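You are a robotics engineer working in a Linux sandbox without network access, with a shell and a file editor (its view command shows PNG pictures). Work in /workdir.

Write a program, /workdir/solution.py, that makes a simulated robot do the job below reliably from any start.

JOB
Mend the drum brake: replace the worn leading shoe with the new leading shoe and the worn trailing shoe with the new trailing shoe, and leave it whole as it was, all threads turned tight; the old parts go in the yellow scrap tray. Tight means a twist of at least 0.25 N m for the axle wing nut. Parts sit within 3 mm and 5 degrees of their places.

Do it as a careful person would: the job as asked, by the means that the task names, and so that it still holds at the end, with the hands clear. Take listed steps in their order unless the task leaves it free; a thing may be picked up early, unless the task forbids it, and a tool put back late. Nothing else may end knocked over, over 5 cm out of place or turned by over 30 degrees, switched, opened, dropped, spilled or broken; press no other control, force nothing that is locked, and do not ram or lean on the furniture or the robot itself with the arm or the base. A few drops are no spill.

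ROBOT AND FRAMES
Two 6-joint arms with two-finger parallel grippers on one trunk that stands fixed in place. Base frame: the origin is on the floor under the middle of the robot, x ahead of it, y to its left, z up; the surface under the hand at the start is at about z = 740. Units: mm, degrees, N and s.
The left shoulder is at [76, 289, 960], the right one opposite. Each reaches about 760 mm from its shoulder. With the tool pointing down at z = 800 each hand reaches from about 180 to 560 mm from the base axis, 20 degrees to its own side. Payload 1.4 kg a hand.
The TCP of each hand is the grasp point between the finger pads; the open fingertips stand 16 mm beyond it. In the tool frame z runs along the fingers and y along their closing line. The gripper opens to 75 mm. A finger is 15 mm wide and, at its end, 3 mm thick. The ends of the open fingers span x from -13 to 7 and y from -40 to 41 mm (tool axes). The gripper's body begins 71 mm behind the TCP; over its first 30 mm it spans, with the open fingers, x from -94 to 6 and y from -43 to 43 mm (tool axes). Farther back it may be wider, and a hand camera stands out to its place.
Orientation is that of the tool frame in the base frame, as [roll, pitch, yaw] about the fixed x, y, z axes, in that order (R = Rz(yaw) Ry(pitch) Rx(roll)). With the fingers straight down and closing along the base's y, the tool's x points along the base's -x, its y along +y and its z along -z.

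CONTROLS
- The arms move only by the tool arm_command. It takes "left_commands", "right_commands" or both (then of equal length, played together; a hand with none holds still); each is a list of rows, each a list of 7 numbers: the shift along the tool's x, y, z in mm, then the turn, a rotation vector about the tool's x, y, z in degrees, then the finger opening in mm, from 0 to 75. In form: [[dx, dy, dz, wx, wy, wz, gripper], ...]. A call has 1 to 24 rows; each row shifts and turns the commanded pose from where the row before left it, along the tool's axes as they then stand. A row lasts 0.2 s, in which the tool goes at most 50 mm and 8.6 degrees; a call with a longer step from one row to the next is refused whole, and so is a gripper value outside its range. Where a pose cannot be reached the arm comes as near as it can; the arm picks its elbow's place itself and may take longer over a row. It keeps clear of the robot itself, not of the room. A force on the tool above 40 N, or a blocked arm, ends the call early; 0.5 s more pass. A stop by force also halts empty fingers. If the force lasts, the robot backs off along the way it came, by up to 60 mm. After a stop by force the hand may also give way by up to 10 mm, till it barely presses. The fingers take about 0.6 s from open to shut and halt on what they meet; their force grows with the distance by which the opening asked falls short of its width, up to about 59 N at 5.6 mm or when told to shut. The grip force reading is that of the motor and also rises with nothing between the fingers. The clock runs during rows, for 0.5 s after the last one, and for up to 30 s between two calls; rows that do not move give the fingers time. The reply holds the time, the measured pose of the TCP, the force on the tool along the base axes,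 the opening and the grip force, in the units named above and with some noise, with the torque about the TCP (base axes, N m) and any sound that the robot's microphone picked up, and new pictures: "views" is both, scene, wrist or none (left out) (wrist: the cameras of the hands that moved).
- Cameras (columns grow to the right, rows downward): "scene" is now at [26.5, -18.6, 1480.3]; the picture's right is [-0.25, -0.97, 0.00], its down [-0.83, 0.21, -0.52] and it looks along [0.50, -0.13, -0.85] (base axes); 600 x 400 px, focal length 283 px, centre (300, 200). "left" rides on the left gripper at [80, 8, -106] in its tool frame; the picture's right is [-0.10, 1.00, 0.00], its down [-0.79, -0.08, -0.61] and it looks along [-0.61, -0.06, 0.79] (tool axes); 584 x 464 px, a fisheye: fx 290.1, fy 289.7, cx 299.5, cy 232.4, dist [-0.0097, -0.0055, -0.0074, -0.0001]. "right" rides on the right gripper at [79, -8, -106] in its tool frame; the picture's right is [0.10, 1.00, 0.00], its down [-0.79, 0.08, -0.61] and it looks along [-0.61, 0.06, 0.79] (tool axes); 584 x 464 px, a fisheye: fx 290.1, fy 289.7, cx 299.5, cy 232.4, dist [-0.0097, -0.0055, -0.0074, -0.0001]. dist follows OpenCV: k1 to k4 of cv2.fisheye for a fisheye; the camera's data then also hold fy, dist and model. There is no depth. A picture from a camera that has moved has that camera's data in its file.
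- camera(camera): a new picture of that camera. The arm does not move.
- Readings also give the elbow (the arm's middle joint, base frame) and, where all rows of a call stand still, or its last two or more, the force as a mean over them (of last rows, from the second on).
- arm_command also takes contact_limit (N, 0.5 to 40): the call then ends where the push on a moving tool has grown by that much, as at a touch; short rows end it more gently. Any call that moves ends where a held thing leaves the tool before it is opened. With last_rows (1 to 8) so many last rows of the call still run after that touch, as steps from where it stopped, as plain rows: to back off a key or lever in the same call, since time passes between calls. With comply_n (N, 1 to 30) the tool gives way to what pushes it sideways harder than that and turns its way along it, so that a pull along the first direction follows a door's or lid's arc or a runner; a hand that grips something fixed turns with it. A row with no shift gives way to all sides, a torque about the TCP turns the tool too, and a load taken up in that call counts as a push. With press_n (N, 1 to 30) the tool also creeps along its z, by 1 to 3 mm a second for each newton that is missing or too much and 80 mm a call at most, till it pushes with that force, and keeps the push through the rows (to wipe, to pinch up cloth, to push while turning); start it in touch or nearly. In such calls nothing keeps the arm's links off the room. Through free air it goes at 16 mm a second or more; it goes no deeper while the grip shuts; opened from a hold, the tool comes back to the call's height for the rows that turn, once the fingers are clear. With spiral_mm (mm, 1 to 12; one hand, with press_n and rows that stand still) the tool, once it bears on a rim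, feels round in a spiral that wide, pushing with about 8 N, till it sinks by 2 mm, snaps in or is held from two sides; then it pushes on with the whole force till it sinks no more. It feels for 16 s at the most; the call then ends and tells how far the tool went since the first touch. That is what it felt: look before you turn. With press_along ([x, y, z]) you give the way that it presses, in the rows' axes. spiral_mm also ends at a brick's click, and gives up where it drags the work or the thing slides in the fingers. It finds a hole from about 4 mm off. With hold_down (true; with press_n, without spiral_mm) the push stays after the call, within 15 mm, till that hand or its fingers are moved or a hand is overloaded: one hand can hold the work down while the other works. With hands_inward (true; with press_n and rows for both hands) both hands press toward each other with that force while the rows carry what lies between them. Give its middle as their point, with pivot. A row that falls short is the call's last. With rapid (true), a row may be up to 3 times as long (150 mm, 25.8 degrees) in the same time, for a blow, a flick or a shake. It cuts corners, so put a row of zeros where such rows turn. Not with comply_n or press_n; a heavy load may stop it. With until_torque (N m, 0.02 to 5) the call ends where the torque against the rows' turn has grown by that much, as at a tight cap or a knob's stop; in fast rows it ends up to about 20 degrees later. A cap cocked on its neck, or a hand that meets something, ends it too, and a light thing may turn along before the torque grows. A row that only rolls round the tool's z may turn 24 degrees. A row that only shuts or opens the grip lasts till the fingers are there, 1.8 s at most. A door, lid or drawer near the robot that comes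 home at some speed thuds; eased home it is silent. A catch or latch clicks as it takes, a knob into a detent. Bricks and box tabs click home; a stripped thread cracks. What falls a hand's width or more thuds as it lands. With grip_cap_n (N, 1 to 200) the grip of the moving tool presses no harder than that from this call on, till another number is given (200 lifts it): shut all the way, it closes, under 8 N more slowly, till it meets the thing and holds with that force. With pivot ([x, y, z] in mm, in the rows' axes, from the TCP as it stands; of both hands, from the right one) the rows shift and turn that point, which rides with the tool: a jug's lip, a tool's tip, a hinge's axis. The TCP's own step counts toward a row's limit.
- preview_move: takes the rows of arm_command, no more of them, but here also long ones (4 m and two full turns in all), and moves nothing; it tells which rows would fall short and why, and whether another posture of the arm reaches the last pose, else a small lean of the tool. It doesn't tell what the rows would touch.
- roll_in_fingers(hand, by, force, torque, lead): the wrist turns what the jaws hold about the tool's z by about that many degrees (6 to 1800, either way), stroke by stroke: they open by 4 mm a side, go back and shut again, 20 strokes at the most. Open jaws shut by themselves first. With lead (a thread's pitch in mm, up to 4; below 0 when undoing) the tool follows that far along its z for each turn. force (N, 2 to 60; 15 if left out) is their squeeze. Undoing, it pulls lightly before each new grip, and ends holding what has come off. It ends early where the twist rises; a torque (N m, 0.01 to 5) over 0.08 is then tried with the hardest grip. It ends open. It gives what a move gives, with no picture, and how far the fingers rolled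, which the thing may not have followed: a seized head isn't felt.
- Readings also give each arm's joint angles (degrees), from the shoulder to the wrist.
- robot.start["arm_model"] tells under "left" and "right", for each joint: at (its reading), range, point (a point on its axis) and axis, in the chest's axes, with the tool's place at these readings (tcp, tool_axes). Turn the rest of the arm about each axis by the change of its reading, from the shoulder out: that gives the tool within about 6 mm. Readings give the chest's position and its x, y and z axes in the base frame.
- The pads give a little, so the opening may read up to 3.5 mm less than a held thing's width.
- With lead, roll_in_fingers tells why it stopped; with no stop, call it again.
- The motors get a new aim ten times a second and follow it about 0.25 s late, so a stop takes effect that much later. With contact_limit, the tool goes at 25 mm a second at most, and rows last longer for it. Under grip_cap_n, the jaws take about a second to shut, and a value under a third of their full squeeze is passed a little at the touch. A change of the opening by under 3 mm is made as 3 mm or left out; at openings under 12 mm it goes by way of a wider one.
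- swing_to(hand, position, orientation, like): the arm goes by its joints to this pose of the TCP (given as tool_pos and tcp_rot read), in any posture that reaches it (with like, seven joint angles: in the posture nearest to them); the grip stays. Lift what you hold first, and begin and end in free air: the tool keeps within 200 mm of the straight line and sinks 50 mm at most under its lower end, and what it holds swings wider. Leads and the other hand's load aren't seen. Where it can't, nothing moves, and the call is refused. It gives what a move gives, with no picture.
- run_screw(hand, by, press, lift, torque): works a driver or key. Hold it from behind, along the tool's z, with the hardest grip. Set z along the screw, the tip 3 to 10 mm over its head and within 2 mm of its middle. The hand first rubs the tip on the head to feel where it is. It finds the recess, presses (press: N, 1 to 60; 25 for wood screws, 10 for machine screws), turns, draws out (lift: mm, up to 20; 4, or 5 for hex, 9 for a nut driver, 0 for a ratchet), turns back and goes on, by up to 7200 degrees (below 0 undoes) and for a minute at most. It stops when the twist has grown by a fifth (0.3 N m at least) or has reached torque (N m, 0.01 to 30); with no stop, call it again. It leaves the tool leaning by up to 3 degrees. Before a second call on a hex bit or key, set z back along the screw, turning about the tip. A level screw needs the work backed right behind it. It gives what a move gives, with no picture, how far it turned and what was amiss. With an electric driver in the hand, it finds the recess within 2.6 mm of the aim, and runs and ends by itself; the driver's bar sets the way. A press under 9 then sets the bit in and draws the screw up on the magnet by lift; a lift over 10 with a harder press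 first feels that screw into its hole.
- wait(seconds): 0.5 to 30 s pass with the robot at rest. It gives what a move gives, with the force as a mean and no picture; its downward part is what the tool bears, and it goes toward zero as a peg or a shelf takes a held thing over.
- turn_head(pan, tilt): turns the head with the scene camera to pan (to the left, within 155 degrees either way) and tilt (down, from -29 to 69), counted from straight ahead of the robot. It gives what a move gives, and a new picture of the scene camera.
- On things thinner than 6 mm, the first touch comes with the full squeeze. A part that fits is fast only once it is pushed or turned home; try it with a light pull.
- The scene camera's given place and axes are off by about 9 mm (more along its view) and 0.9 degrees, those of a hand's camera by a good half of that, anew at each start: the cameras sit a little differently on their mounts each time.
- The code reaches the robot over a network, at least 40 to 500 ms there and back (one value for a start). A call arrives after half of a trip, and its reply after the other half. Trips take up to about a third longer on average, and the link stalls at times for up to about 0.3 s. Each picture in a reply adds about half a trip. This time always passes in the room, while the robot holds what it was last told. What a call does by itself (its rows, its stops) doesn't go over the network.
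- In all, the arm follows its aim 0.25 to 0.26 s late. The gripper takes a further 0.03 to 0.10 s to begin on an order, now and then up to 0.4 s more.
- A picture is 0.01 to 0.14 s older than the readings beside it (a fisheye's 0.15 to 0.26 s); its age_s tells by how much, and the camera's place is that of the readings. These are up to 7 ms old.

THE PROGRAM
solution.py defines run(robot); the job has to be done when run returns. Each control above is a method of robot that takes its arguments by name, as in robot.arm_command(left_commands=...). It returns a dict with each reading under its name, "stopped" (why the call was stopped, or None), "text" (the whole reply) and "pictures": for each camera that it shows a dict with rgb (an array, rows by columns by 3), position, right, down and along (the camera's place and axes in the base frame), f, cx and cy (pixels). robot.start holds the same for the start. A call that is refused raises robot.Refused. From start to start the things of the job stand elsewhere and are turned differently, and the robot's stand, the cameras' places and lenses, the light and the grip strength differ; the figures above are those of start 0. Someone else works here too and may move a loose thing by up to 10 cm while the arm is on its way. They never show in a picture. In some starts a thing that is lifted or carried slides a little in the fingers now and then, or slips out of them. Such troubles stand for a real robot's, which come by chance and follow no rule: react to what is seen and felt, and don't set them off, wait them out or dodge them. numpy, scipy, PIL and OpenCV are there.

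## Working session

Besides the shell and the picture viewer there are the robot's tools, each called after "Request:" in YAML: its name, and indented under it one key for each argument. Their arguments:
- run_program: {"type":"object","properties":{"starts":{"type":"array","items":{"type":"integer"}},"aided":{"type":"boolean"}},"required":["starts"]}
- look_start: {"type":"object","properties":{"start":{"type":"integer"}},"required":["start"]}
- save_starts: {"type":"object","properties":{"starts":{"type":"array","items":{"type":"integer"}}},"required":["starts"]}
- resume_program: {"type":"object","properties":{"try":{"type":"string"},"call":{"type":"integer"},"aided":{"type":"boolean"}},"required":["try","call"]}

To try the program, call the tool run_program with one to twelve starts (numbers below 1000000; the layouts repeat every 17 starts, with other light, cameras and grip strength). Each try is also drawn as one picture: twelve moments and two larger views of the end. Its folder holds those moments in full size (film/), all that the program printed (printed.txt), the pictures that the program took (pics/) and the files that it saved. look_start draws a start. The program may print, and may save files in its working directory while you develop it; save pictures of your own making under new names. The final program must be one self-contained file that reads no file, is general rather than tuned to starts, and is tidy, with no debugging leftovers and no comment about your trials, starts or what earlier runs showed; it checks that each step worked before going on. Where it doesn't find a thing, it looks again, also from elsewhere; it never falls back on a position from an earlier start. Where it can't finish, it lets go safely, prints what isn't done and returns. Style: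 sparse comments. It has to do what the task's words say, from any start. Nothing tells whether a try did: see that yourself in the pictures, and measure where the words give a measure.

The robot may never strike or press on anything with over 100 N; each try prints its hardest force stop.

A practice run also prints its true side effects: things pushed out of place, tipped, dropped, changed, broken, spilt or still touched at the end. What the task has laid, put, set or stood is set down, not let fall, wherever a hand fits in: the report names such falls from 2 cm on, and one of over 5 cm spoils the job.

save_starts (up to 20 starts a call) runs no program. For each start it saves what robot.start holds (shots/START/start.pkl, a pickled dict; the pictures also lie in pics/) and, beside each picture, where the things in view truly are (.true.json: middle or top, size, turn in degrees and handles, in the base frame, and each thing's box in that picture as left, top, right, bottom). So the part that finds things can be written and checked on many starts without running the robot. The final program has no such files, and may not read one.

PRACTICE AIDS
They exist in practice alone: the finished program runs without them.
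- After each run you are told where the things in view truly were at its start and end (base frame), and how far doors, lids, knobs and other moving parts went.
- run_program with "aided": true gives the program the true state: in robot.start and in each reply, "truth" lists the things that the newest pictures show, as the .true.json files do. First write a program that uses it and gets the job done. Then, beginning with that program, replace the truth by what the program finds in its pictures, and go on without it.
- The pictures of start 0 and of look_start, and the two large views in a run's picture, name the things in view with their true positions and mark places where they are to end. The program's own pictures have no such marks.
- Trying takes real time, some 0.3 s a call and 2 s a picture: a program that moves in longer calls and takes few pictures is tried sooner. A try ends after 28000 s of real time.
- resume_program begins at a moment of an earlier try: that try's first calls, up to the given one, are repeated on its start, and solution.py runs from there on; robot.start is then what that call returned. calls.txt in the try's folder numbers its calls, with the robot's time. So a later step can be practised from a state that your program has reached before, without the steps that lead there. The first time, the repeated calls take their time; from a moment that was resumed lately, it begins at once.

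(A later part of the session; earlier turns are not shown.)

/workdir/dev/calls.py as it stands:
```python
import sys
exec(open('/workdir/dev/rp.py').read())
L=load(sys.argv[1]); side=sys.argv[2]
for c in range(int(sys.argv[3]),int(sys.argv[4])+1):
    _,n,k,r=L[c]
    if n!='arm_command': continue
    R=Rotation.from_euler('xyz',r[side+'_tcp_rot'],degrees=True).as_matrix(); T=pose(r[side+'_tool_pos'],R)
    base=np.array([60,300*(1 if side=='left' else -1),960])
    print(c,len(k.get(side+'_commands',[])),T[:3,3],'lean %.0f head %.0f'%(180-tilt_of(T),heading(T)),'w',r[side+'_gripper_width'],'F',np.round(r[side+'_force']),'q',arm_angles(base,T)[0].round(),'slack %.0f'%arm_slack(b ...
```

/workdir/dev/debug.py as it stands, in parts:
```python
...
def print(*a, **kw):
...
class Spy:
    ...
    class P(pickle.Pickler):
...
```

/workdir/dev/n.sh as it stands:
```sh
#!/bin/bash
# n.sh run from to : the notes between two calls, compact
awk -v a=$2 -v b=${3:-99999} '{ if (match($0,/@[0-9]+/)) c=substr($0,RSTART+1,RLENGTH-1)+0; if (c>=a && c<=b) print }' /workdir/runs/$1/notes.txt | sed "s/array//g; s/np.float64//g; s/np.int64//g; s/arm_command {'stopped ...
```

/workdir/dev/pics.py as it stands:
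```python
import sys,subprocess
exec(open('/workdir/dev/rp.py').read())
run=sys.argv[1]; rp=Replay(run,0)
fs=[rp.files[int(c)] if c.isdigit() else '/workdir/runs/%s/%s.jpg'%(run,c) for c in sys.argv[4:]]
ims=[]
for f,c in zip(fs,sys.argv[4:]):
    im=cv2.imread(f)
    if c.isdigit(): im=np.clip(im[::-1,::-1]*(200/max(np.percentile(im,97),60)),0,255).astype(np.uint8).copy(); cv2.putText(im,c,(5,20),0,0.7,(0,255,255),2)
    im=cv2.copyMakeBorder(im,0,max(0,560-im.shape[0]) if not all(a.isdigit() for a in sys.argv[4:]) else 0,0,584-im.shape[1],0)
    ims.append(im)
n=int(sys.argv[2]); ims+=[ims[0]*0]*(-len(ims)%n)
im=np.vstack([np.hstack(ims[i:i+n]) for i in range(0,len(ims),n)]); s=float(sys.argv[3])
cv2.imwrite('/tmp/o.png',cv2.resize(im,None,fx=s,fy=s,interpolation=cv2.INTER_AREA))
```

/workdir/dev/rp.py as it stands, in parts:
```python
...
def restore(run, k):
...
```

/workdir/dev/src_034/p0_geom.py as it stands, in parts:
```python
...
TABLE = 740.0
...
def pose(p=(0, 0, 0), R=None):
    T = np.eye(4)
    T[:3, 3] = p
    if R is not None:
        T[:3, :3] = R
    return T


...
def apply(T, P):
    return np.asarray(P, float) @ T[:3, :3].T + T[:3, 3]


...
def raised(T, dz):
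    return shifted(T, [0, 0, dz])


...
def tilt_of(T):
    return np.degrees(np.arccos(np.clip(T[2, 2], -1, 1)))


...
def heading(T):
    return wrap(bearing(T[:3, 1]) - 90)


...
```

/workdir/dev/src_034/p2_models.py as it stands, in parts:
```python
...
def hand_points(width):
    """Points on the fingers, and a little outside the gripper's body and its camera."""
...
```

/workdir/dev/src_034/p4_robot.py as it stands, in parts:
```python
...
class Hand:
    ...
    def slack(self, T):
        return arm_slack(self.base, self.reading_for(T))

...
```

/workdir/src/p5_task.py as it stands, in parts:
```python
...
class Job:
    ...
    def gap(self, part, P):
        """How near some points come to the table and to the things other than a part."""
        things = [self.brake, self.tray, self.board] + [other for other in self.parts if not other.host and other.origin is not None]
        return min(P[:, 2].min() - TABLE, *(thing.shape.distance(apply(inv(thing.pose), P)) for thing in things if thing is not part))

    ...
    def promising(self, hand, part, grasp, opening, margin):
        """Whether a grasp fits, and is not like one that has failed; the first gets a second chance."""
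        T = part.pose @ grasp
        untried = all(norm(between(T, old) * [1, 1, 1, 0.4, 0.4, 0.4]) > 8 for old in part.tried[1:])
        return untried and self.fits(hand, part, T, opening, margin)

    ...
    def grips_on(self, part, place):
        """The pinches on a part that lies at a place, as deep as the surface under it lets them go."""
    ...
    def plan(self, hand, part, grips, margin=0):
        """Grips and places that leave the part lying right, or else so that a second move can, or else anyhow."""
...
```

```bash
cd /workdir; for r in 311:318 317:272 313:228; do echo "=== ${r%:*}"; W=210 dev/n.sh 035_start${r%:*} ${r#*:} | cut -c1-210; done
```

```text
=== 311
 60 l see new leading shoe sup 0.93 d [0.3 -0.8 -1. 0. 0.1 -0.1] at [484. 285.5 17.1] [-0. -0.1 -0.6] @321
 61 l see new leading shoe sup 0.93 d [-1.2 0.1 0.8 -0. -0.1 -0. ] at [483.6 285.6 17.1] [-0.1 0.1 -0.6] @325
 62 l held new leading shoe sup 0.90 d [0.8 -1.1 0.7 1.4 -0.3 -0.9] at [483.2 284.3 43.5] [1.4 0.3 -1.6] @333
 slide [-1.6 0.4 -1.7 0.9 -0.5 -1.1] @333
 !! call 334 arm_command {'heard': 'thud'}
 INJECT new leading shoe-in [493.7 50.8 167.4] @334
 MISHAP injected @335
 63 l MISS brake sup 0.51 d [-0.7 0.4 -0.1 0.4 0.5 -0.1] at [494.2 56.1 -0. ] [-0.1 -0. 4.3] @341
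 64 l meas new leading shoe sup 0.23 d [-2.2 -3.4 3.2 -9.8 -0.7 7.2] @341
 seat None @341
 fits [(0.84, 0.82, [491, 86, 804.], 0), (0.91, 0.53, [434, 39, 715.], 98), (0.49, 0.46, [496, 61, 773.], 87)] @344
 fits [(0.85, 0.76, [492, 87, 802.], 1), (0.69, 0.33, [421, 51, 762.], 113), (0.46, 0.38, [505, 91, 737.], 10), (0.4, 0.33, [436, 52, 794.], 93), (0.35, 0.32, [424, 55, 846.], 176)] @347
 fits [(0.88, 0.83, [491, 87, 802.], 0), (0.97, 0.56, [433, 32, 710.], 97), (0.43, 0.41, [493, 98, 772.], 92), (0.45, 0.25, [468, 59, 783.], 77), (0.34, 0.32, [458, 56, 744.], 86)] @350
 fits [(0.87, 0.8, [491, 87, 805.], 0), (0.54, 0.48, [759, -237, 748.], 2), (0.47, 0.35, [489, 68, 808.], 90), (0.37, 0.35, [556, 90, 768.], 90), (0.36, 0.28, [552, 42, 742.], 7)] @353
 fits [(0.87, 0.83, [491, 86, 805.], 1), (0.43, 0.41, [487, 46, 756.], 85), (0.41, 0.35, [517, 52, 757.], 92), (0.42, 0.32, [784, -71, 764.], 91), (0.37, 0.33, [537, 64, 768.], 88)] @356
 fits [(0.74, 0.71, [484, 344, 755.], 179), (0.47, 0.38, [480, 86, 761.], 89), (0.83, 0.0, [541, 216, 774.], 87), (0.38, 0.37, [455, 64, 762.], 88)] @359
 fits [(0.72, 0.67, [483, 344, 757.], 178), (0.35, 0.31, [498, 358, 775.], 89)] @363
 fits [(0.62, 0.51, [546, -268, 748.], 1), (0.52, 0.48, [541, 71, 771.], 93), (0.51, 0.37, [458, 33, 753.], 66), (0.38, 0.33, [478, 59, 755.], 177), (0.33, 0.3, [478, 4, 742.], 2)] @366
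 fits [(0.59, 0.48, [537, -258, 762.], 2)] @370
 truth new leading shoe [489.0, 95.0, 803.0] yaw -86.0 tilt 0 [794.0, 812.0]
FAILED 5 fit the new leading shoe Trouble('the new leading shoe was not found') @370
 truth brake back plate [492.0, 64.0, 798.0] yaw -85.0 tilt 0 [740.0, 856.0]
 truth new leading shoe [489.0, 95.0, 803.0] yaw -86.0 tilt 0 [794.0, 812.0]
 truth new trailing shoe [479.0, 349.0, 758.0] yaw 90.0 tilt 180 [749.0, 767.0]
 truth brake drum [319.0, 56.0, 770.0] yaw -100.0 tilt 0 [740.0, 800.0]
 truth axle wing nut [348.0, 271.0, 749.0] yaw -94.0 tilt 90 [734.0, 765.0]
 truth yellow scrap tray [536.0, -204.0, 757.0] yaw -78.0 tilt 0 [740.0, 775.0]
 truth brake parts board [549.0, 362.0, 749.0] yaw -90.0 tilt 0 [740.0, 759.0]
 truth drum brake leaflet [794.0, -55.0, 873.0] yaw -80.0 tilt 0 [740.0, 1005.0]
 truth red horseshoe spring [345.0, 184.0, 742.0] yaw -112.0 tilt 12 [732.0, 752.0]
 truth worn leading shoe [542.0, -248.0, 753.0] yaw -78.0 tilt 0 [744.0, 762.0]
 truth worn trailing shoe [489.0, 90.0, 785.0] yaw 95.0 tilt 180 [776.0, 794.0]
=== 317
 fits [(0.64, 0.58, [547, -206, 749.], 3)] @275
 49 r see worn leading shoe sup 0.81 d [1.1 0.2 -1.5 1.8 0.9 0.1] at [528.9 -185.4 13.2] [-0.9 -0.5 38.7] @275
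 50 r see brake sup 0.75 d [0.1 -0.5 6. -0.1 -0.3 -0.3] at [517.9 93.6 -0.1] [0. -0.1 6.5] @278
 51 r meas worn trailing shoe sup 0.87 d [0.7 1.1 -1.4 0. -0.9 -0.9] @278
 seat [0.7 1.1 43.6 0. -0.9 -0.9] @278
 truth worn leading shoe [548.0, -203.0, 753.0] yaw -52.0 tilt 0 [744.0, 762.0]
STEP 5 fit the new leading shoe @278 t 570
 52 l see new leading shoe sup 0.88 d [-0.6 -0.5 -0.4 -0.1 -0.1 -0.1] at [470.7 323.3 17.9] [0.7 0.3 -0.2] @282
 53 l see new leading shoe sup 0.88 d [-0.5 0.4 0.4 0.1 -0.2 0.1] at [470.6 323.5 17.9] [0.8 0.3 -0.2] @286
 54 l held new leading shoe sup 0.93 d [-1.4 0.3 0.1 0.9 -0.4 2.5] at [467. 323.2 43.9] [1.8 0.2 2.3] @293
 slide [0.9 0.5 -3. 1.6 0.1 1.9] @293
 !! call 294 arm_command {'heard': 'thud'}
 INJECT new leading shoe-in [518.6 92.1 164.9] @294
 MISHAP injected @295
 55 l MISS brake sup 0.48 d [0.8 -0.9 0.6 0.6 0.4 -0.2] at [517.8 93.7 -0.1] [0. -0.1 6.5] @301
 56 l meas new leading shoe sup 0.24 d [0.1 0.4 0.7 1.8 6.1 -1. ] @301
 seat None @301
 fits [(0.9, 0.88, [505, 123, 805.], 0), (0.72, 0.58, [455, 83, 744.], 84), (0.7, 0.56, [514, 141, 796.], 90), (0.43, 0.41, [506, 105, 810.], 92), (0.38, 0.34, [564, 115, 766.], 89)] @304
 fits [(0.87, 0.86, [504, 125, 803.], 1), (0.38, 0.3, [478, 116, 816.], 164), (0.35, 0.26, [458, 124, 818.], 89)] @308
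 fits [(0.88, 0.83, [503, 126, 804.], 0), (0.55, 0.51, [454, 85, 742.], 102), (0.39, 0.36, [472, 74, 768.], 91), (0.37, 0.28, [368, 42, 744.], 6), (0.33, 0.3, [447, 88, 844.], 4)] @311
 fits [(0.89, 0.85, [504, 127, 802.], 1), (0.48, 0.44, [523, 90, 769.], 92), (0.44, 0.4, [730, 37, 765.], 97), (0.43, 0.32, [458, 111, 804.], 98), (0.32, 0.21, [695, 287, 769.], 101)] @314
 fits [(0.85, 0.8, [504, 124, 805.], 0), (0.44, 0.4, [594, 61, 873.], 94), (0.45, 0.37, [514, 100, 799.], 90), (0.41, 0.36, [475, 71, 753.], 86), (0.39, 0.35, [730, 29, 768.], 92)] @317
 fits [(0.88, 0.85, [505, 125, 804.], 1), (0.66, 0.38, [802, 54, 761.], 84), (0.46, 0.42, [504, 141, 795.], 173), (0.43, 0.4, [506, 110, 806.], 90), (0.49, 0.33, [490, 99, 808.], 88)] @320
 fits [(0.76, 0.73, [471, 382, 755.], 179), (0.79, 0.06, [619, 253, 756.], 90), (0.43, 0.4, [518, 133, 771.], 90), (0.48, 0.34, [526, 97, 744.], 176), (0.43, 0.39, [477, 85, 757.], 85)] @323
 fits [(0.61, 0.58, [554, -215, 747.], 179), (0.39, 0.36, [558, 103, 750.], 3), (0.39, 0.31, [479, 67, 754.], 84), (0.37, 0.26, [505, 86, 755.], 178), (0.32, 0.22, [532, 81, 751.], 1)] @326
 truth new leading shoe [506.0, 125.0, 803.0] yaw -83.0 tilt 0 [794.0, 812.0]
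FAILED 5 fit the new leading shoe Trouble('the new leading shoe was not found') @326
 truth brake back plate [520.0, 93.0, 798.0] yaw -84.0 tilt 0 [740.0, 856.0]
 truth new leading shoe [506.0, 125.0, 803.0] yaw -83.0 tilt 0 [794.0, 812.0]
 truth new trailing shoe [475.0, 378.0, 758.0] yaw 90.0 tilt 180 [749.0, 767.0]
 truth brake drum [350.0, 59.0, 770.0] yaw -100.0 tilt 0 [740.0, 800.0]
 truth axle wing nut [288.0, -56.0, 752.0] yaw -59.0 tilt 0 [740.0, 764.0]
 truth brake parts board [545.0, 392.0, 749.0] yaw -90.0 tilt 0 [740.0, 759.0]
 truth yellow scrap tray [525.0, -167.0, 757.0] yaw -52.0 tilt 0 [740.0, 775.0]
 truth drum brake leaflet [823.0, 146.0, 873.0] yaw -90.0 tilt 0 [740.0, 1005.0]
 truth red horseshoe spring [351.0, 199.0, 742.0] yaw -109.0 tilt 12 [732.0, 752.0]
 truth worn leading shoe [548.0, -203.0, 753.0] yaw -52.0 tilt 0 [744.0, 762.0]
 truth worn trailing shoe [517.0, 120.0, 785.0] yaw 96.0 tilt 180 [776.0, 794.0]
=== 313
 40 r held drum sup 0.93 d [-0.1 -0.1 -0.6 -0.2 0.1 -4.9] at [340.2 -50. 19.7] [-0.3 -0.1 -0.7] @230
 41 r see drum sup 0.93 d [1.6 0.2 0.1 0.1 0.1 -0.4] at [339.8 -49.9 0. ] [0.1 0.2 3.8] @236
STEP 3 take out the spring @236 t 472
 42 r see brake sup 0.74 d [1.8 -3.1 0.2 -0.1 -0. -0.3] at [511.4 -90.3 0. ] [-0.1 0. -12.4] @239
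 43 r see brake sup 0.70 d [-0.8 1.4 0.2 0. -0. 0.1] at [511.4 -90.2 0. ] [-0. 0. -12.4] @244
 44 r held spring sup 0.62 d [-1.1 -0.7 -0.1 0. 1.2 -0. ] at [510.8 -90.6 70.8] [0.2 1.1 -12.2] @254
 place 13 [344.9 -179.2 742. ] 9 23 @254
 INJECT spring-out [495.8 -100.7 157.9] @255
 MISHAP injected @256
 45 r see brake sup 0.75 d [-1.2 -0.3 -0.1 -0.1 0.4 0.1] at [511.4 -90.1 0. ] [-0. 0. -12.5] @262
 46 r meas spring sup 0.77 d [0.1 -0. 1.2 2.9 0.4 1.5] @262
 seat [0.1 -0. 50.8 2.9 0.4 1.5] @262
 47 r see brake sup 0.73 d [0.1 -0. -0.2 0. 0.1 0. ] at [511.4 -90.1 0. ] [-0. 0. -12.5] @265
 48 r meas spring sup 0.75 d [0.1 -0.1 0.9 3.8 -0.5 1.2] @265
 seat [0.1 -0.1 50.5 3.8 -0.5 1.2] @265
 49 r see brake sup 0.75 d [-0.2 -0.5 0.1 -0. 0. 0. ] at [511.4 -90.1 0. ] [-0. 0. -12.5] @268
 50 r meas worn leading shoe sup 0.79 d [0.4 0.4 -0.7 0.8 -0.4 0.1] @268
 seat [0.4 0.4 44.3 0.8 -0.4 0.1] @268
 51 r see brake sup 0.78 d [0.1 1.9 0.2 0.1 -0.1 0.1] at [511.3 -90. 0. ] [-0. 0. -12.6] @271
 52 r meas worn trailing shoe sup 0.80 d [0.5 0.5 -1.3 0.5 -1.8 0.1] @271
 seat [0.5 0.5 43.7 0.5 -1.8 0.1] @271
 truth red horseshoe spring [514.0, -92.0, 785.0] yaw -103.0 tilt 0 [780.0, 791.0]
 53 r see brake sup 0.74 d [1.2 -2.3 -0.5 0. -0.1 -0.2] at [511.3 -90.1 0. ] [0. 0.1 -12.5] @274
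 54 r see brake sup 0.61 d [-0.8 0.2 0.5 -0.2 0. 0. ] at [511.2 -90. 0. ] [0. 0.1 -12.5] @278
 fits [(0.72, 0.72, [510, -90, 768.], 2), (0.29, 0.24, [469, 127, 765.], 6)] @286
 55 r see brake sup 0.71 d [0.1 -0.2 -0.3 0.9 0.4 -0.3] at [510.2 -91.7 -0. ] [0.2 0.1 -12.3] @286
 MISHAP the grip on the spring is wrong @286
 56 r see brake sup 0.68 d [0.7 0.4 1.4 0.3 0. 0. ] at [510.4 -91.8 -0. ] [0.2 0. -12.4] @292
 57 r meas spring sup 0.79 d [0.2 -0.2 1.4 0.7 -0.1 0.8] @292
 seat [0.2 -0.2 51. 0.7 -0.1 0.8] @292
 58 r see brake sup 0.70 d [-1. 0.9 -0.7 0.1 0.1 0.1] at [510.5 -91.8 -0. ] [0.2 0. -12.6] @295
 59 r meas worn leading shoe sup 0.82 d [0.5 0. -1.5 -0.4 -0.6 1.7] @295
 seat [0.5 0. 43.5 -0.4 -0.6 1.7] @295
 60 r see brake sup 0.71 d [0.3 1.2 1.2 0. -0.1 0.1] at [510.4 -91.6 -0. ] [0.3 0. -12.6] @298
 61 r meas worn trailing shoe sup 0.84 d [0.7 1.3 -2.4 -0.2 -1.9 -0.3] @298
 seat [0.7 1.3 42.6 -0.2 -1.9 -0.3] @298
 62 r see brake sup 0.66 d [0.7 -2.4 -0.8 -0.1 0.1 -0.2] at [510.2 -91.6 -0. ] [0.3 0.1 -12.5] @301
 63 r MISS brake sup 0.51 d [-0.6 1.3 0.5 -0.1 0.2 -0. ] at [510.2 -91.6 -0. ] [0.3 0.1 -12.5] @305
 fits [(0.74, 0.73, [510, -92, 766.], 1), (0.29, 0.21, [466, 122, 765.], 7)] @308
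 64 r see brake sup 0.75 d [0.1 -0.1 -1.6 0.3 0.3 -0.1] at [510.2 -92.5 -0.1] [0.1 0. -12.5] @308
 MISHAP the spring was not where it had been @308
 65 r see brake sup 0.73 d [-0.6 1.3 1.6 0.2 0. -0. ] at [510.2 -92.3 -0.1] [0.1 0. -12.3] @314
 66 r meas spring sup 0.78 d [-0. -0.3 1.8 1.2 0.2 1.5] @314
 seat [-0. -0.3 51.4 1.2 0.2 1.5] @314
 fits [(0.74, 0.5, [512, -95, 788.], 2), (0.33, 0.22, [487, -85, 833.], 19), (0.35, 0.15, [540, -123, 794.], 166), (0.39, 0.04, [501, -136, 786.], 12)] @317
 fits [(0.7, 0.51, [513, -92, 795.], 177), (0.35, 0.05, [512, -128, 769.], 177)] @321
 67 r see spring sup 0.72 d [-1.8 2. -4.5 0.2 0.3 0. ] at [510.8 -90.5 46.4] [-178.5 19.1 -5. ] @321
 68 r see brake sup 0.73 d [0.1 -0.4 -4.7 -0. -0.1 0.1] at [510.9 -92.2 -0.4] [0.1 0. -12.3] @324
 69 r meas worn leading shoe sup 0.81 d [0.5 0. -1.5 -0.4 -0.4 1.7] @324
 seat [0.5 0. 43.5 -0.4 -0.4 1.7] @324
 70 r see brake sup 0.70 d [0.4 1.5 1.1 -0. -0.2 0. ] at [510.9 -92. -0.3] [0.2 0. -12.4] @327
 71 r meas worn trailing shoe sup 0.83 d [0.4 0.9 -1.6 0. -1.4 -0.1] @327
 seat [0.4 0.9 43.4 0. -1.4 -0.1] @327
 stray 3 6 175 34 -12 58 to 180 @327
 72 r see brake sup 0.61 d [0.1 -0.6 -0.1 -0.4 0.3 -0.1] at [511. -92. -0.3] [0.2 0.1 -12.6] @333
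 73 r MISS spring sup 0.57 d [-0.7 2. -1. -1.9 -2.1 0.1] at [511.9 -89.8 48.6] [-177.3 19.2 -6.9] @333
 fits [(0.74, 0.62, [512, -95, 796.], 179), (0.31, 0.21, [511, -82, 832.], 20), (0.36, 0.11, [543, -123, 791.], 176), (0.39, 0.04, [501, -137, 786.], 12)] @336
 fits [(0.75, 0.53, [514, -94, 787.], 2)] @340
 74 r see spring sup 0.68 d [-6.3 -6. 18.2 2.9 -0.1 1.1] at [514.9 -91.1 29.7] [4.2 -2.4 -11.1] @340
 MISHAP the spring was not where it had been @340
 75 r MISS brake sup 0.39 d [0.6 -3.8 -9.3 -0.6 -0.2 -0.1] at [512. -91.4 -0.5] [0.2 0.1 -12.6] @346
 76 r meas worn leading shoe sup 0.63 d [-0.4 -1.5 -9.9 -0.1 -3.4 2.8] @346
 seat [-0.4 -1.5 35.1 -0.1 -3.4 2.8] @346
 fits [(0.74, 0.66, [508, -118, 763.], 0), (0.68, 0.52, [520, -64, 762.], 177), (0.4, 0.37, [480, -122, 759.], 91), (0.36, 0.3, [453, -112, 811.], 92), (0.34, 0.27, [590, -91, 860.], 93)] @349
 fits [(0.79, 0.73, [507, -116, 765.], 1), (0.7, 0.61, [517, -64, 766.], 178), (0.54, 0.43, [531, -108, 767.], 179), (0.52, 0.34, [489, -99, 760.], 174)] @353
 77 r see worn leading shoe sup 0.80 d [-1.4 -1.2 3.9 -0. -0.1 -0. ] at [512.8 -89.9 21.1] [-0.3 -0.6 -11. ] @353
 78 r MISS brake sup 0.32 d [-0.4 -4.7 -5.1 -0.1 -0.4 -0.3] at [512.1 -91.4 -0.5] [0.2 0.1 -12.6] @356
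 79 r meas worn trailing shoe sup 0.48 d [-1. -1.4 -8.3 -0.6 1.6 2.5] @356
 seat None @356
 fits [(0.8, 0.75, [509, -118, 760.], 179), (0.63, 0.46, [520, -62, 753.], 175), (0.54, 0.48, [485, -91, 778.], 167), (0.58, 0.4, [534, -114, 754.], 178), (0.54, 0.31, [457, -97, 761.], 102)] @359
 fits [(0.78, 0.73, [508, -118, 761.], 180), (0.68, 0.6, [519, -64, 760.], 2), (0.49, 0.37, [488, -83, 781.], 175), (0.42, 0.41, [526, -95, 781.], 178), (0.5, 0.33, [464, -108, 796.], 83)] @363
 80 r see worn trailing shoe sup 0.78 d [8.1 -6.2 21.2 0. -0.5 -0.2] at [510.4 -93.2 42. ] [-179. 16.5 0.7] @363
FAILED 3 take out the spring Trouble('the spring cannot be picked up') @363
 truth brake back plate [512.0, -91.0, 798.0] yaw -103.0 tilt 0 [740.0, 856.0]
 truth new leading shoe [482.0, 114.0, 758.0] yaw -89.0 tilt 0 [749.0, 767.0]
 truth new trailing shoe [480.0, 196.0, 758.0] yaw 91.0 tilt 180 [749.0, 767.0]
 truth brake drum [340.0, -51.0, 770.0] yaw -87.0 tilt 0 [740.0, 800.0]
 truth axle wing nut [355.0, -271.0, 752.0] yaw 4.0 tilt 0 [740.0, 764.0]
 truth yellow scrap tray [485.0, -317.0, 757.0] yaw -90.0 tilt 0 [740.0, 775.0]
 truth brake parts board [550.0, 211.0, 749.0] yaw -89.0 tilt 0 [740.0, 759.0]
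 truth drum brake leaflet [815.0, -73.0, 873.0] yaw -90.0 tilt 0 [740.0, 1005.0]
 truth red horseshoe spring [515.0, -93.0, 785.0] yaw -102.0 tilt 0 [780.0, 791.0]
 truth worn leading shoe [506.0, -118.0, 785.0] yaw -101.0 tilt 0 [776.0, 794.0]
 truth worn trailing shoe [517.0, -66.0, 785.0] yaw 77.0 tilt 180 [776.0, 794.0]
```

```bash
cd /workdir && for r in 315:410 316:425 320:520; do echo "=== ${r%:*}"; W=190 dev/n.sh 035_start${r%:*} ${r#*:} | grep -v "truth \(brake back\|yellow\|brake parts\|drum brake\|worn\)" | cut -c1-190; done; python3 dev/calls.py 035_start313 right 278 285
```

```text
=== 315
 88 l held spring sup 0.71 d [-0. 0.3 0.1 -0.3 2.2 0.9] at [520.8 10.9 164.3] [-0.7 2.1 3.4] @410
 89 l see brake sup 0.86 d [-0.8 1. -0.2 0.4 -0.2 -0.3] at [522. 9.4 -0. ] [-0. -0. 2.3] @410
 90 l held spring sup 0.67 d [-0.4 -0. 0. -0.1 -0.4 -0.6] at [520.6 8.5 75. ] [-0.4 -0.6 1.6] @413
 91 l see brake sup 0.82 d [0.1 -1.2 1.1 -0.4 0.2 0.1] at [522.1 9.3 -0. ] [-0.1 -0. 2.2] @413
 slide [-0.2 -0.2 0.2 -0.3 -1.3 -0.9] @413
 92 l held spring sup 0.65 d [-0.2 0.1 0.4 0.3 0.8 1. ] at [519.7 9.1 62.7] [-0.2 1.1 2.8] @419
 93 l see brake sup 0.81 d [0.3 1. -0. -0.1 0.1 0. ] at [522.1 9.3 -0. ] [-0. -0. 2.2] @419
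 INJECT spring-in [519.5 8.1 58.8] @421
 MISHAP injected @422
 94 l MISS brake sup 0.48 d [1.5 1.5 -0.5 0.4 -0.4 0.1] at [522.1 9.3 -0. ] [-0. -0. 2.2] @428
 95 l meas spring sup 0.76 d [-0.6 -5.6 4.6 3.4 2.6 6.7] @428
 seat [-0.6 -5.6 54.2 3.4 2.6 6.7] @428
 fits [(0.89, 0.73, [528, 1, 784.], 4), (0.55, 0.13, [537, 32, 753.], 12), (0.34, 0.22, [502, 44, 846.], 15), (0.34, 0.18, [466, 35, 832.], 14), (0.35, 0.13, [478, 13, 844.], 15)] @431
 fits [(0.87, 0.74, [529, -1, 783.], 1), (0.5, 0.11, [534, 32, 756.], 12), (0.32, 0.01, [507, 4, 765.], 163)] @435
 96 l see spring sup 0.79 d [-8.5 8.7 14.3 -1. -0.6 -0. ] at [528.7 -3.3 31.5] [-0.2 -0.4 8.1] @435
 97 l MISS brake sup 0.39 d [0.5 -1.6 -2.9 -0.7 -0.1 0.3] at [522.4 9.2 -0.1] [-0. -0. 2.2] @438
 98 l meas new leading shoe sup 0.88 d [-1.2 -6.3 -9.7 0.6 1.3 11.3] @438
 seat [-1.2 -6.3 35.3 0.6 1.3 11.3] @438
 fits [(0.87, 0.83, [523, 37, 772.], 180), (0.78, 0.71, [533, -32, 761.], 2), (0.81, 0.45, [462, 3, 716.], 105), (0.42, 0.35, [477, 24, 808.], 5), (0.36, 0.29, [473, -1, 761.], 93)] @441
 fits [(0.86, 0.79, [523, 37, 771.], 179), (0.82, 0.71, [529, -25, 770.], 0), (0.41, 0.37, [527, 0, 765.], 2), (0.45, 0.32, [510, 50, 769.], 104), (0.35, 0.29, [557, 48, 775.], 94)] @445
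 99 l see new leading shoe sup 0.93 d [-5.5 -3.6 -9.8 -0.3 0.2 -0.2] at [525. 9.8 21.3] [-179.9 0.8 -1.2] @445
 100 l MISS brake sup 0.35 d [-8.6 4.9 -5.9 0.6 1.4 0.5] at [522.6 9. -0.1] [-0. -0. 2.2] @448
 101 l meas new trailing shoe sup 0.43 d [-0.7 2.5 -11.4 2.7 3.8 6.5] @448
 seat None @448
 fits [(0.84, 0.8, [525, 38, 762.], 1), (0.84, 0.73, [531, -25, 760.], 179), (0.47, 0.39, [527, 17, 793.], 175), (0.45, 0.41, [712, -39, 758.], 86), (0.42, 0.35, [605, 23, 867.], 92)] @451
 fits [(0.84, 0.8, [524, 38, 763.], 1), (0.84, 0.74, [531, -25, 760.], 179), (0.5, 0.42, [528, 9, 789.], 3), (0.41, 0.37, [505, 33, 797.], 89), (0.4, 0.38, [491, 40, 788.], 178)] @455
 102 l see new trailing shoe sup 0.93 d [11.6 -7.5 -21.1 -0.5 -0.2 0.1] at [522. 13. 41.5] [0.4 -0.2 -0.8] @455
 truth red horseshoe spring [519.0, 4.0, 785.0] yaw -81.0 tilt 0 [779.0, 791.0]
FAILED 8 refit the spring Trouble('the spring cannot be picked up') @455
 truth new leading shoe [519.0, -21.0, 785.0] yaw -76.0 tilt 0 [776.0, 794.0]
 truth new trailing shoe [513.0, 41.0, 785.0] yaw 89.0 tilt 180 [776.0, 794.0]
 truth brake drum [341.0, 13.0, 770.0] yaw -101.0 tilt 0 [740.0, 800.0]
 truth axle wing nut [332.0, 231.0, 752.0] yaw 2.0 tilt 0 [740.0, 764.0]
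 truth red horseshoe spring [519.0, 4.0, 785.0] yaw -81.0 tilt 0 [779.0, 791.0]
=== 316
 98 l see brake sup 0.88 d [0.2 1.1 -0.4 0.2 -0.1 -0. ] at [499.9 58.6 0.2] [0. 0.1 3.3] @427
 99 l meas new trailing shoe sup 0.91 d [0.2 -0.2 -0.3 -0.4 -0.5 0.2] @427
 seat [0.2 -0.2 44.7 -0.4 -0.5 0.2] @427
 truth red horseshoe spring [372.0, 133.0, 742.0] yaw -66.0 tilt 12 [732.0, 752.0]
 stray 14 -1.5 167 3 25 75 to 180 @427
 100 l see spring sup 0.82 d [-0.4 -1.8 -0.3 0.4 -0.2 0.1] at [369.7 125.4 2.3] [171.6 37.3 -19. ] @430
 101 l see spring sup 0.75 d [0.3 0. -1.4 0.1 -0.2 -0. ] at [369.7 125.4 2.6] [171.7 37.3 -19.2] @433
 fits [(0.9, 0.9, [365, 167, 740.], 11), (0.42, 0.06, [404, 181, 745.], 11), (0.42, 0.05, [320, 153, 763.], 171)] @446
 fits [(0.93, 0.89, [364, 169, 748.], 174), (0.39, 0.04, [322, 154, 755.], 165)] @450
 102 l see spring sup 0.95 d [0.4 -0.6 -2.2 0.4 -2. 0.4] at [365.4 165.7 2.3] [100.3 142.8 -10. ] @450
 MISHAP the grip on the spring is wrong @450
 103 l see brake sup 0.83 d [-0.6 -2.3 -2.8 -0.4 0.2 -0.1] at [500.1 58.3 0.1] [0. 0.1 3.3] @456
 104 l meas new leading shoe sup 0.83 d [0.6 -0.5 -0.5 0.1 -0.6 -0.4] @456
 seat [0.6 -0.5 44.5 0.1 -0.6 -0.4] @456
 105 l see brake sup 0.88 d [0.2 1. -0.7 0.2 -0.1 0.1] at [500.1 58.4 0.1] [0. 0.1 3.2] @459
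 106 l meas new trailing shoe sup 0.91 d [0.1 -0.2 -0.2 -0.3 -0.7 0.3] @459
 seat [0.1 -0.2 44.8 -0.3 -0.7 0.3] @459
 stray 25 6 172 3 -70 75 to 180 @459
 107 l see spring sup 0.85 d [-0.8 -1.1 -0.6 0.1 -0.3 0. ] at [365.4 166.4 3.3] [100.3 142.8 -9.1] @462
 108 l see spring sup 0.85 d [-0.3 -0.1 -0.5 0. -0.4 0.2] at [365.4 166.3 3.5] [100.2 142.4 -9.5] @465
 109 l held spring sup 0.89 d [-0.3 -0.8 -0.3 -1.2 -3.1 1.5] at [364.6 165.7 30.4] [100.2 138.4 -10.4] @472
 MISHAP the spring did not lie right @472
 110 l held spring sup 0.87 d [-0. -0. -0.2 -0.3 -1. -0. ] at [364.6 165.7 30.6] [99.5 137.7 -10.8] @474
 truth red horseshoe spring [366.0, 175.0, 769.0] yaw 19.0 tilt 12 [759.0, 778.0]
 MISHAP the spring cannot be laid down @474
 111 l held spring sup 0.89 d [-0. 0. -0. -0.1 -0.4 -0. ] at [364.6 165.7 30.7] [99.2 137.4 -10.9] @476
 truth red horseshoe spring [366.0, 175.0, 769.0] yaw 19.0 tilt 12 [759.0, 778.0]
 MISHAP the spring cannot be laid down @476
 112 l held spring sup 0.89 d [0. 0. 0. 0.3 -0.1 0.1] at [364.6 165.7 30.7] [99.4 137.4 -11.3] @478
 truth red horseshoe spring [366.0, 175.0, 769.0] yaw 19.0 tilt 12 [759.0, 778.0]
 MISHAP the spring cannot be laid down @478
 113 l held spring sup 0.87 d [-0. -0. -0.1 -0.3 -0.3 -0. ] at [364.6 165.7 30.8] [99. 137.1 -11.2] @480
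 truth red horseshoe spring [366.0, 175.0, 769.0] yaw 19.0 tilt 12 [759.0, 778.0]
 MISHAP the spring cannot be laid down @480
 114 l held spring sup 0.88 d [0. 0. 0. 0.3 0.2 -0. ] at [364.6 165.7 30.9] [99.2 137.4 -11.4] @482
 truth red horseshoe spring [366.0, 175.0, 769.0] yaw 19.0 tilt 12 [759.0, 778.0]
 MISHAP the spring cannot be laid down @482
 115 l held spring sup 0.86 d [0. 0. -0.1 -0.1 0.1 0. ] at [364.6 165.8 30.9] [99.3 137.5 -11.2] @484
 truth red horseshoe spring [366.0, 175.0, 769.0] yaw 19.0 tilt 12 [759.0, 778.0]
 MISHAP the spring cannot be laid down @484
 116 l held spring sup 0.87 d [-0. -0. 0.1 -0. -0.1 0.1] at [364.5 165.7 30.9] [99.3 137.3 -11.3] @486
 truth red horseshoe spring [366.0, 175.0, 769.0] yaw 19.0 tilt 12 [759.0, 778.0]
 MISHAP the spring cannot be laid down @486
 117 l held spring sup 0.89 d [-0. -0. 0. -0.1 -0.3 -0. ] at [364.5 165.7 30.9] [99.1 137.2 -11.4] @488
 truth red horseshoe spring [366.0, 175.0, 769.0] yaw 19.0 tilt 12 [759.0, 779.0]
 MISHAP the spring cannot be laid down @488
 118 l held spring sup 0.87 d [0. 0. -0. 0.1 0.1 -0. ] at [364.5 165.8 31. ] [99.1 137.3 -11.5] @490
 truth red horseshoe spring [366.0, 175.0, 769.0] yaw 19.0 tilt 12 [759.0, 779.0]
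 MISHAP the spring cannot be laid down @490
 119 l held spring sup 0.88 d [-0. 0. 0.1 0.2 0.4 0.1] at [364.5 165.6 30.9] [99.6 137.5 -11.5] @492
 truth red horseshoe spring [366.0, 175.0, 769.0] yaw 19.0 tilt 12 [759.0, 779.0]
 MISHAP the spring cannot be laid down @492
 120 l held spring sup 0.89 d [0. -0. -0. -0.3 -0.1 -0. ] at [364.5 165.7 30.9] [99.4 137.3 -11.1] @494
 truth red horseshoe spring [366.0, 175.0, 769.0] yaw 19.0 tilt 12 [759.0, 779.0]
 MISHAP the spring cannot be laid down @494
 121 l held spring sup 0.89 d [-0. -0. -0. 0.1 -0.4 -0.1] at [364.5 165.6 31.1] [99.2 137.2 -11.6] @496
 truth red horseshoe spring [366.0, 175.0, 769.0] yaw 19.0 tilt 12 [759.0, 779.0]
 MISHAP the spring cannot be laid down @496
 122 l held spring sup 0.89 d [0. 0. 0. 0.1 -0.3 0.1] at [364.5 165.6 31. ] [99.1 136.9 -12. ] @498
 truth red horseshoe spring [366.0, 175.0, 769.0] yaw 19.0 tilt 12 [759.0, 779.0]
 MISHAP the spring cannot be laid down @498
 123 l held spring sup 0.85 d [-0. -0. 0.1 0.2 0.2 0. ] at [364.5 165.6 31. ] [99.3 137.1 -12. ] @500
 truth red horseshoe spring [366.0, 175.0, 769.0] yaw 19.0 tilt 12 [759.0, 779.0]
 MISHAP the spring cannot be laid down @500
 124 l held spring sup 0.89 d [0. 0. -0. -0. 0. 0.] at [364.5 165.6 31.1] [99.3 137.1 -12. ] @502
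 truth red horseshoe spring [366.0, 175.0, 769.0] yaw 19.0 tilt 12 [759.0, 779.0]
 MISHAP the spring cannot be laid down @502
 125 l held spring sup 0.90 d [0. -0. -0. -0.1 0.5 -0. ] at [364.5 165.7 31.1] [99.5 137.5 -11.5] @504
 truth red horseshoe spring [366.0, 175.0, 769.0] yaw 19.0 tilt 12 [759.0, 779.0]
 MISHAP the spring cannot be laid down @504
 126 l held spring sup 0.87 d [-0. -0. -0. -0. -0.2 -0.1] at [364.5 165.7 31.2] [99.3 137.3 -11.7] @506
 truth red horseshoe spring [366.0, 175.0, 769.0] yaw 19.0 tilt 12 [759.0, 779.0]
 MISHAP the spring cannot be laid down @506
FAILED 8 refit the spring Trouble(Blocked('the spring cannot be laid down')) @506
 truth new leading shoe [503.0, 41.0, 785.0] yaw -87.0 tilt 0 [776.0, 794.0]
 truth new trailing shoe [499.0, 93.0, 785.0] yaw 94.0 tilt 180 [776.0, 794.0]
 truth brake drum [321.0, 54.0, 770.0] yaw -102.0 tilt 0 [740.0, 800.0]
 truth axle wing nut [342.0, 276.0, 752.0] yaw -6.0 tilt 0 [740.0, 764.0]
 truth red horseshoe spring [367.0, 173.0, 742.0] yaw 19.0 tilt 12 [732.0, 752.0]
=== 320
 height [-0.8 0.1 10.4] 0.77 @520
 height [-0.8 0.1 10.4] 0.77 @520
 115 l held new trailing shoe sup 0.91 d [0.2 -0.2 0.3 -0.7 -0.3 0.1] at [469.1 24.9 44.4] [-0.7 0.2 -1.3] @524
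 116 l see brake sup 0.82 d [0.1 -0.2 -1.5 -0.1 0. 0. ] at [469. 23.6 -0.2] [-0.1 0.2 0.6] @524
 height [0.1 0.1 1.1] 0.48 @524
 117 l see brake sup 0.89 d [0.1 0.5 2. 0.1 -0.1 -0. ] at [469.1 23.6 -0.2] [-0.1 0.2 0.6] @530
 118 l meas new trailing shoe sup 0.92 d [0.1 0.1 0.9 -0.6 -0.5 0.2] @530
 seat [0.1 0.1 45.9 -0.6 -0.5 0.2] @530
STEP 8 refit the spring @530 t 1116
 119 l see spring sup 0.98 d [-1.6 -1.4 0.8 -0.1 0. -0.2] at [322.3 86.8 6.5] [3.4 11.8 -38.8] @533
 120 l see spring sup 0.99 d [1. -0.4 -0.8 0.1 0.1 0.2] at [322.5 86.6 6.4] [3.5 11.8 -38.7] @536
 121 l held spring sup 0.88 d [-1. -0.9 -0.5 0.6 -0.3 -0.2] at [321.4 86.8 22.5] [3.9 11.5 -39. ] @542
 slide [-1.3 0. 0.4 0.5 0.2 -0.2] @542
 122 l held spring sup 0.70 d [0.1 0.3 -0.2 -0.9 2.3 0.2] at [467.2 24. 161.4] [-1.3 2.6 0.5] @545
 123 l see brake sup 0.86 d [-0.3 1.8 -0. 0. -0. 0.2] at [469.2 23.7 -0.2] [-0.1 0.2 0.6] @545
 124 l held spring sup 0.64 d [-0.7 0. 0.4 0.6 0.4 0.7] at [468.6 22.8 74.2] [0.2 0.7 1.2] @550
 125 l see brake sup 0.82 d [-0.2 -1.4 -0.7 -0. -0. -0.2] at [469.2 23.6 -0.2] [-0.1 0.2 0.6] @550
 slide [-1.3 -0.1 1.3 0.5 -2.7 0.6] @550
 126 l held spring sup 0.62 d [-0.2 -0.1 0.4 -0.1 0.1 0.1] at [467.6 23.9 63.7] [-0.1 0.5 0.9] @553
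 127 l see brake sup 0.82 d [0.3 0.2 0.1 -0. -0. -0. ] at [469.2 23.6 -0.2] [-0.1 0.2 0.6] @553
 height [-1.6 1. 5.7] 0.2 @557
 height [-1.6 1. 5.7] 0.2 @557
 128 l held spring sup 0.70 d [0.2 0.1 -0.2 -0.6 -0.4 -0.1] at [468. 23.9 53.1] [-0.6 -0.1 0.5] @561
 129 l see brake sup 0.81 d [0.2 0.4 -0.5 -0. -0.1 0. ] at [469.2 23.6 -0.2] [-0.1 0.2 0.6] @561
 height [0.1 -0.1 4.1] 0.5 @561
 130 l see brake sup 0.68 d [-0.1 -0.7 1. 0. -0.1 -0.1] at [469.2 23.6 -0.2] [-0.1 0.2 0.6] @566
 131 l meas spring sup 0.77 d [-0.5 -0.6 1.4 -0.4 -0.4 0.1] @566
 seat [-0.5 -0.6 51. -0.4 -0.4 0.1] @566
STEP 9 refit the drum @566 t 1169
 132 l see drum sup 0.95 d [-1.4 0.2 1.6 -0.2 0. 0.1] at [295.8 -45.2 0.4] [-0.2 0.4 -21.3] @569
 133 l see drum sup 0.94 d [-0.1 -1. -1.1 -0.1 -0. 0. ] at [295.8 -45.2 0.4] [-0.2 0.4 -21.3] @574
 134 l held drum sup 0.97 d [-0.1 -0.5 -0.5 0. -0.2 -0.1] at [297.4 -48.1 19.5] [-0.5 -0.1 -21.4] @580
 slide [-0.3 0. -0.7 0.1 0.1 0.1] @580
 135 l held drum sup 0.90 d [0. -0.2 -0. -0.1 -0.2 0. ] at [472.1 19.3 134.9] [-0.9 -1. 0.6] @583
 136 l see brake sup 0.84 d [0. 0.5 1.1 0.4 0.1 0.1] at [469.3 23.6 -0.2] [-0.1 0.2 0.7] @583
 137 l held drum sup 0.93 d [0.1 -0. -0. -0. 0. -0. ] at [469.2 22.4 120.4] [-0.4 0.2 0.5] @586
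 138 l see brake sup 0.90 d [0.4 0.9 0.2 0.1 -0. 0.1] at [469.3 23.7 -0.2] [-0.1 0.2 0.6] @586
 slide [-0.3 0.2 -0.8 0.1 0.3 0.1] @586
 139 l held drum sup 0.96 d [0. 0. -0. 0.1 0. 0. ] at [469.7 23.9 108.1] [0. 0.3 0.6] @592
 140 l see brake sup 0.94 d [0.5 0.1 0.2 -0. -0. 0. ] at [469.4 23.7 -0.2] [-0.1 0.2 0.6] @592
 height [-2.4 1.6 62. ] 0.66 @596
 height [-2.4 1.6 62. ] 0.66 @596
 141 l held drum sup 0.96 d [0.3 -0.2 0.2 -0.3 -0.3 0.1] at [468.1 24.2 34. ] [-0.2 0.2 0.7] @601
 142 l see brake sup 0.86 d [-1.2 -0. -2.5 0.1 -0.1 -0. ] at [469.3 23.7 -0.2] [-0.1 0.2 0.6] @601
 height [-0.2 0.6 -0.3] 0.23 @601
 143 l see brake sup 0.92 d [1. 0.8 1.1 -0.3 -0.2 0.1] at [469.3 23.7 -0.2] [-0.1 0.2 0.6] @606
 144 l meas drum sup 0.95 d [-0.3 0.3 0.3 -0. 0. -0. ] @606
 seat [-0.3 0.3 37.3 -0. 0. -0. ] @606
STEP 10 put on the nut @606 t 1230
FAILED 10 put on the nut Trouble('the nut cannot be picked up') @606
 truth new leading shoe [485.0, 0.0, 785.0] yaw -88.0 tilt 0 [776.0, 794.0]
 truth new trailing shoe [485.0, 53.0, 785.0] yaw 90.0 tilt 180 [776.0, 794.0]
 truth brake drum [485.0, 27.0, 807.0] yaw -90.0 tilt 0 [777.0, 837.0]
 truth axle wing nut [361.0, 213.0, 748.0] yaw -18.0 tilt 126 [734.0, 763.0]
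 truth red horseshoe spring [489.0, 26.0, 785.0] yaw -90.0 tilt 0 [780.0, 791.0]
279 7 [514.1 -94.1 812.8] lean 21 head -11 w 55.9 F [-1. -0. -1.] q [ 25.  48.  60.  53.  10. -35.] slack 49  
280 4 [512.5 -94.2 810.4] lean 21 head -11 w 55.9 F [1. 1. 0.] q [ 25.  49.  61.  53.  10. -35.] slack 49  
281 10 [515.1 -93.4 805.9] lean 21 head -11 w 55.9 F [-2. -1.  1.] q [ 25.  49.  61.  51.  10. -35.] slack 50  
282 1 [514.3 -97.7 805.1] lean 21 head -11 w 27.4 F [-1. -0.  2.] q [ 25.  49.  61.  52.  11. -35.] slack 50  
283 1 [514.1 -96.2 806.2] lean 21 head -11 w 56.6 F [-2. -1.  1.] q [ 25.  49.  61.  52.  11. -35.] slack 50  
284 12 [ 484.9 -110.9  947.4] lean 12 head 25 w 75.1 F [ 1.  0. -1.] q [24. 47. 31. 90.  1.  1.] slack 11  
```

```bash
cd /workdir && python3 dev/pics.py 035_start313 4 0.6 ov043 ov054 ov057 ov063 && cp /tmp/o.png /tmp/o1.png
```

```text
(no output)
```

View /tmp/o1.png

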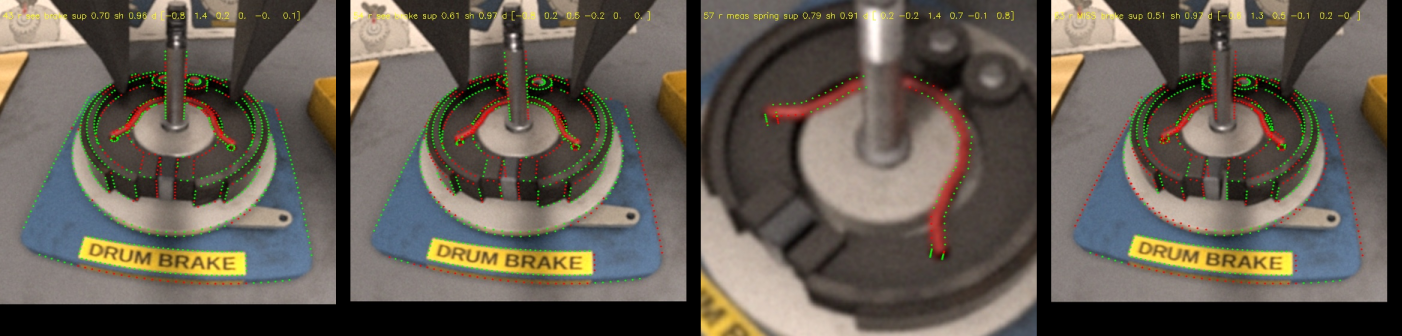

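```bash
cd /workdir && dev/n.sh 035_start320 160 215 | cut -c1-190; cat > /tmp/t.py <<'EOF'
exec(open('/workdir/dev/rp.py').read())
job=restore('035_start320',10); h=job.near; p=job.nut
print(p.pose.round(2), p.stray, len(p.tried), p.middle, job.board.pose[:3,3], h.side)
gr=job.grips_on(p,p.pose); print(len(gr))
for m in (6,3,0,-1.5):
    good=[g for g,_ in gr if job.promising(h,p,*g,m)]; print(m,len(good), next(job.plan(h,p,good,4),None) is not None if good else None)
for (g,o),w in gr[::4]:
    T=p.pose@g; P=apply(raised(T,3),hand_points(o)); print(round(180-tilt_of(T)),round(heading(T)),o,'low %.1f gap %.1f slack %.1f'%(P[:,2].min()-TABLE,job.gap(p,P),h.slack(T)))
EOF
python3 /tmp/t.py; python3 dev/pics.py 035_start316 4 0.6 ov100 ov101 ov102 ov108
```

```text
 pull 1.58 @160
 pull 7.63 @171
 29 l held nut sup 0.67 d [-0. 0.6 -0.9 2.6 0.3 -0.4] at [471.6 28.3 125.1] [0.4 -3.4 -167.8] @174
 place 0 [333. 190. 752.1] 20 -22 @174
 INJECT nut-out [338.6 188. 24.2] @176
 MISHAP injected @177
 fits [(0.83, 0.67, [348, 215, 741.], 129), (0.67, 0.55, [517, 199, 742.], 66), (0.53, 0.41, [450, 206, 732.], 75), (0.5, 0.43, [403, 97, 752.], 88), (0.52, 0.34, [483, 281, 760.], 68)] @183
 fits [(0.79, 0.7, [348, 215, 740.], 128)] @187
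 30 l see nut sup 0.81 d [3.4 7.6 5.7 0.8 -0. 0.2] at [342.2 203.9 13. ] [-126.2 19.5 -13.9] @187
 truth axle wing nut [361.0, 213.0, 748.0] yaw -18.0 tilt 126 [734.0, 763.0]
STEP 2 take off the drum @187 t 385
 31 l see brake sup 0.96 d [-2.3 -2.8 4.8 0.1 0.2 -0. ] at [471.9 25.1 -0.1] [-0.1 -0. -0. ] @190
 32 l see brake sup 0.96 d [-0.3 0.2 0.1 0. -0.2 -0. ] at [471.8 25.1 -0.1] [-0.1 0. -0.1] @193
 33 l held drum sup 0.89 d [-0. 0.2 0.5 -0.1 -0.4 0.3] at [473.1 24.8 124.8] [-0.2 -0.7 0.2] @201
 place 0 [299. -40. 768.2] 20 -55 @201
 34 l held drum sup 0.94 d [0. 0. -0.1 0.2 0.3 -0.1] at [298.3 -40.5 21.5] [0.2 0.4 -21.9] @205
 35 l see drum sup 0.95 d [0.6 -1.9 0.6 -0.2 0.1 -0.1] at [298.9 -41. 0.1] [-0.2 0.2 -21.9] @211
STEP 3 take out the spring @211 t 431
 36 l see brake sup 0.80 d [1.4 2.2 -0.3 0. 0.2 0.1] at [472. 26. -0.1] [-0. 0. -0.1] @214
[[  0.9  -0.2   0.3 345.4]
 [ -0.3  -0.6   0.8 203. ]
 [  0.   -0.8  -0.6 751.7]
 [  0.    0.    0.    1. ]] True 0 [348.8 212.1 744.4] [531.2 293.5 740.3] left
36
6 0 None
3 0 None
0 0 None
-1.5 0 None
3 -109 59.5 low -4.1 gap -4.1 slack 30.4
8 71 59.5 low -4.1 gap -4.1 slack 44.8
12 71 59.5 low -4.1 gap -4.1 slack 47.6
17 71 59.5 low -4.1 gap -4.1 slack 50.5
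22 71 59.5 low -4.1 gap -4.1 slack 53.5
27 71 59.5 low -4.1 gap -4.1 slack 54.4
32 71 59.5 low -4.1 gap -4.1 slack 50.4
37 -109 59.5 low -4.1 gap -4.1 slack 5.8
42 -109 59.5 low -4.1 gap -4.1 slack 1.2
```

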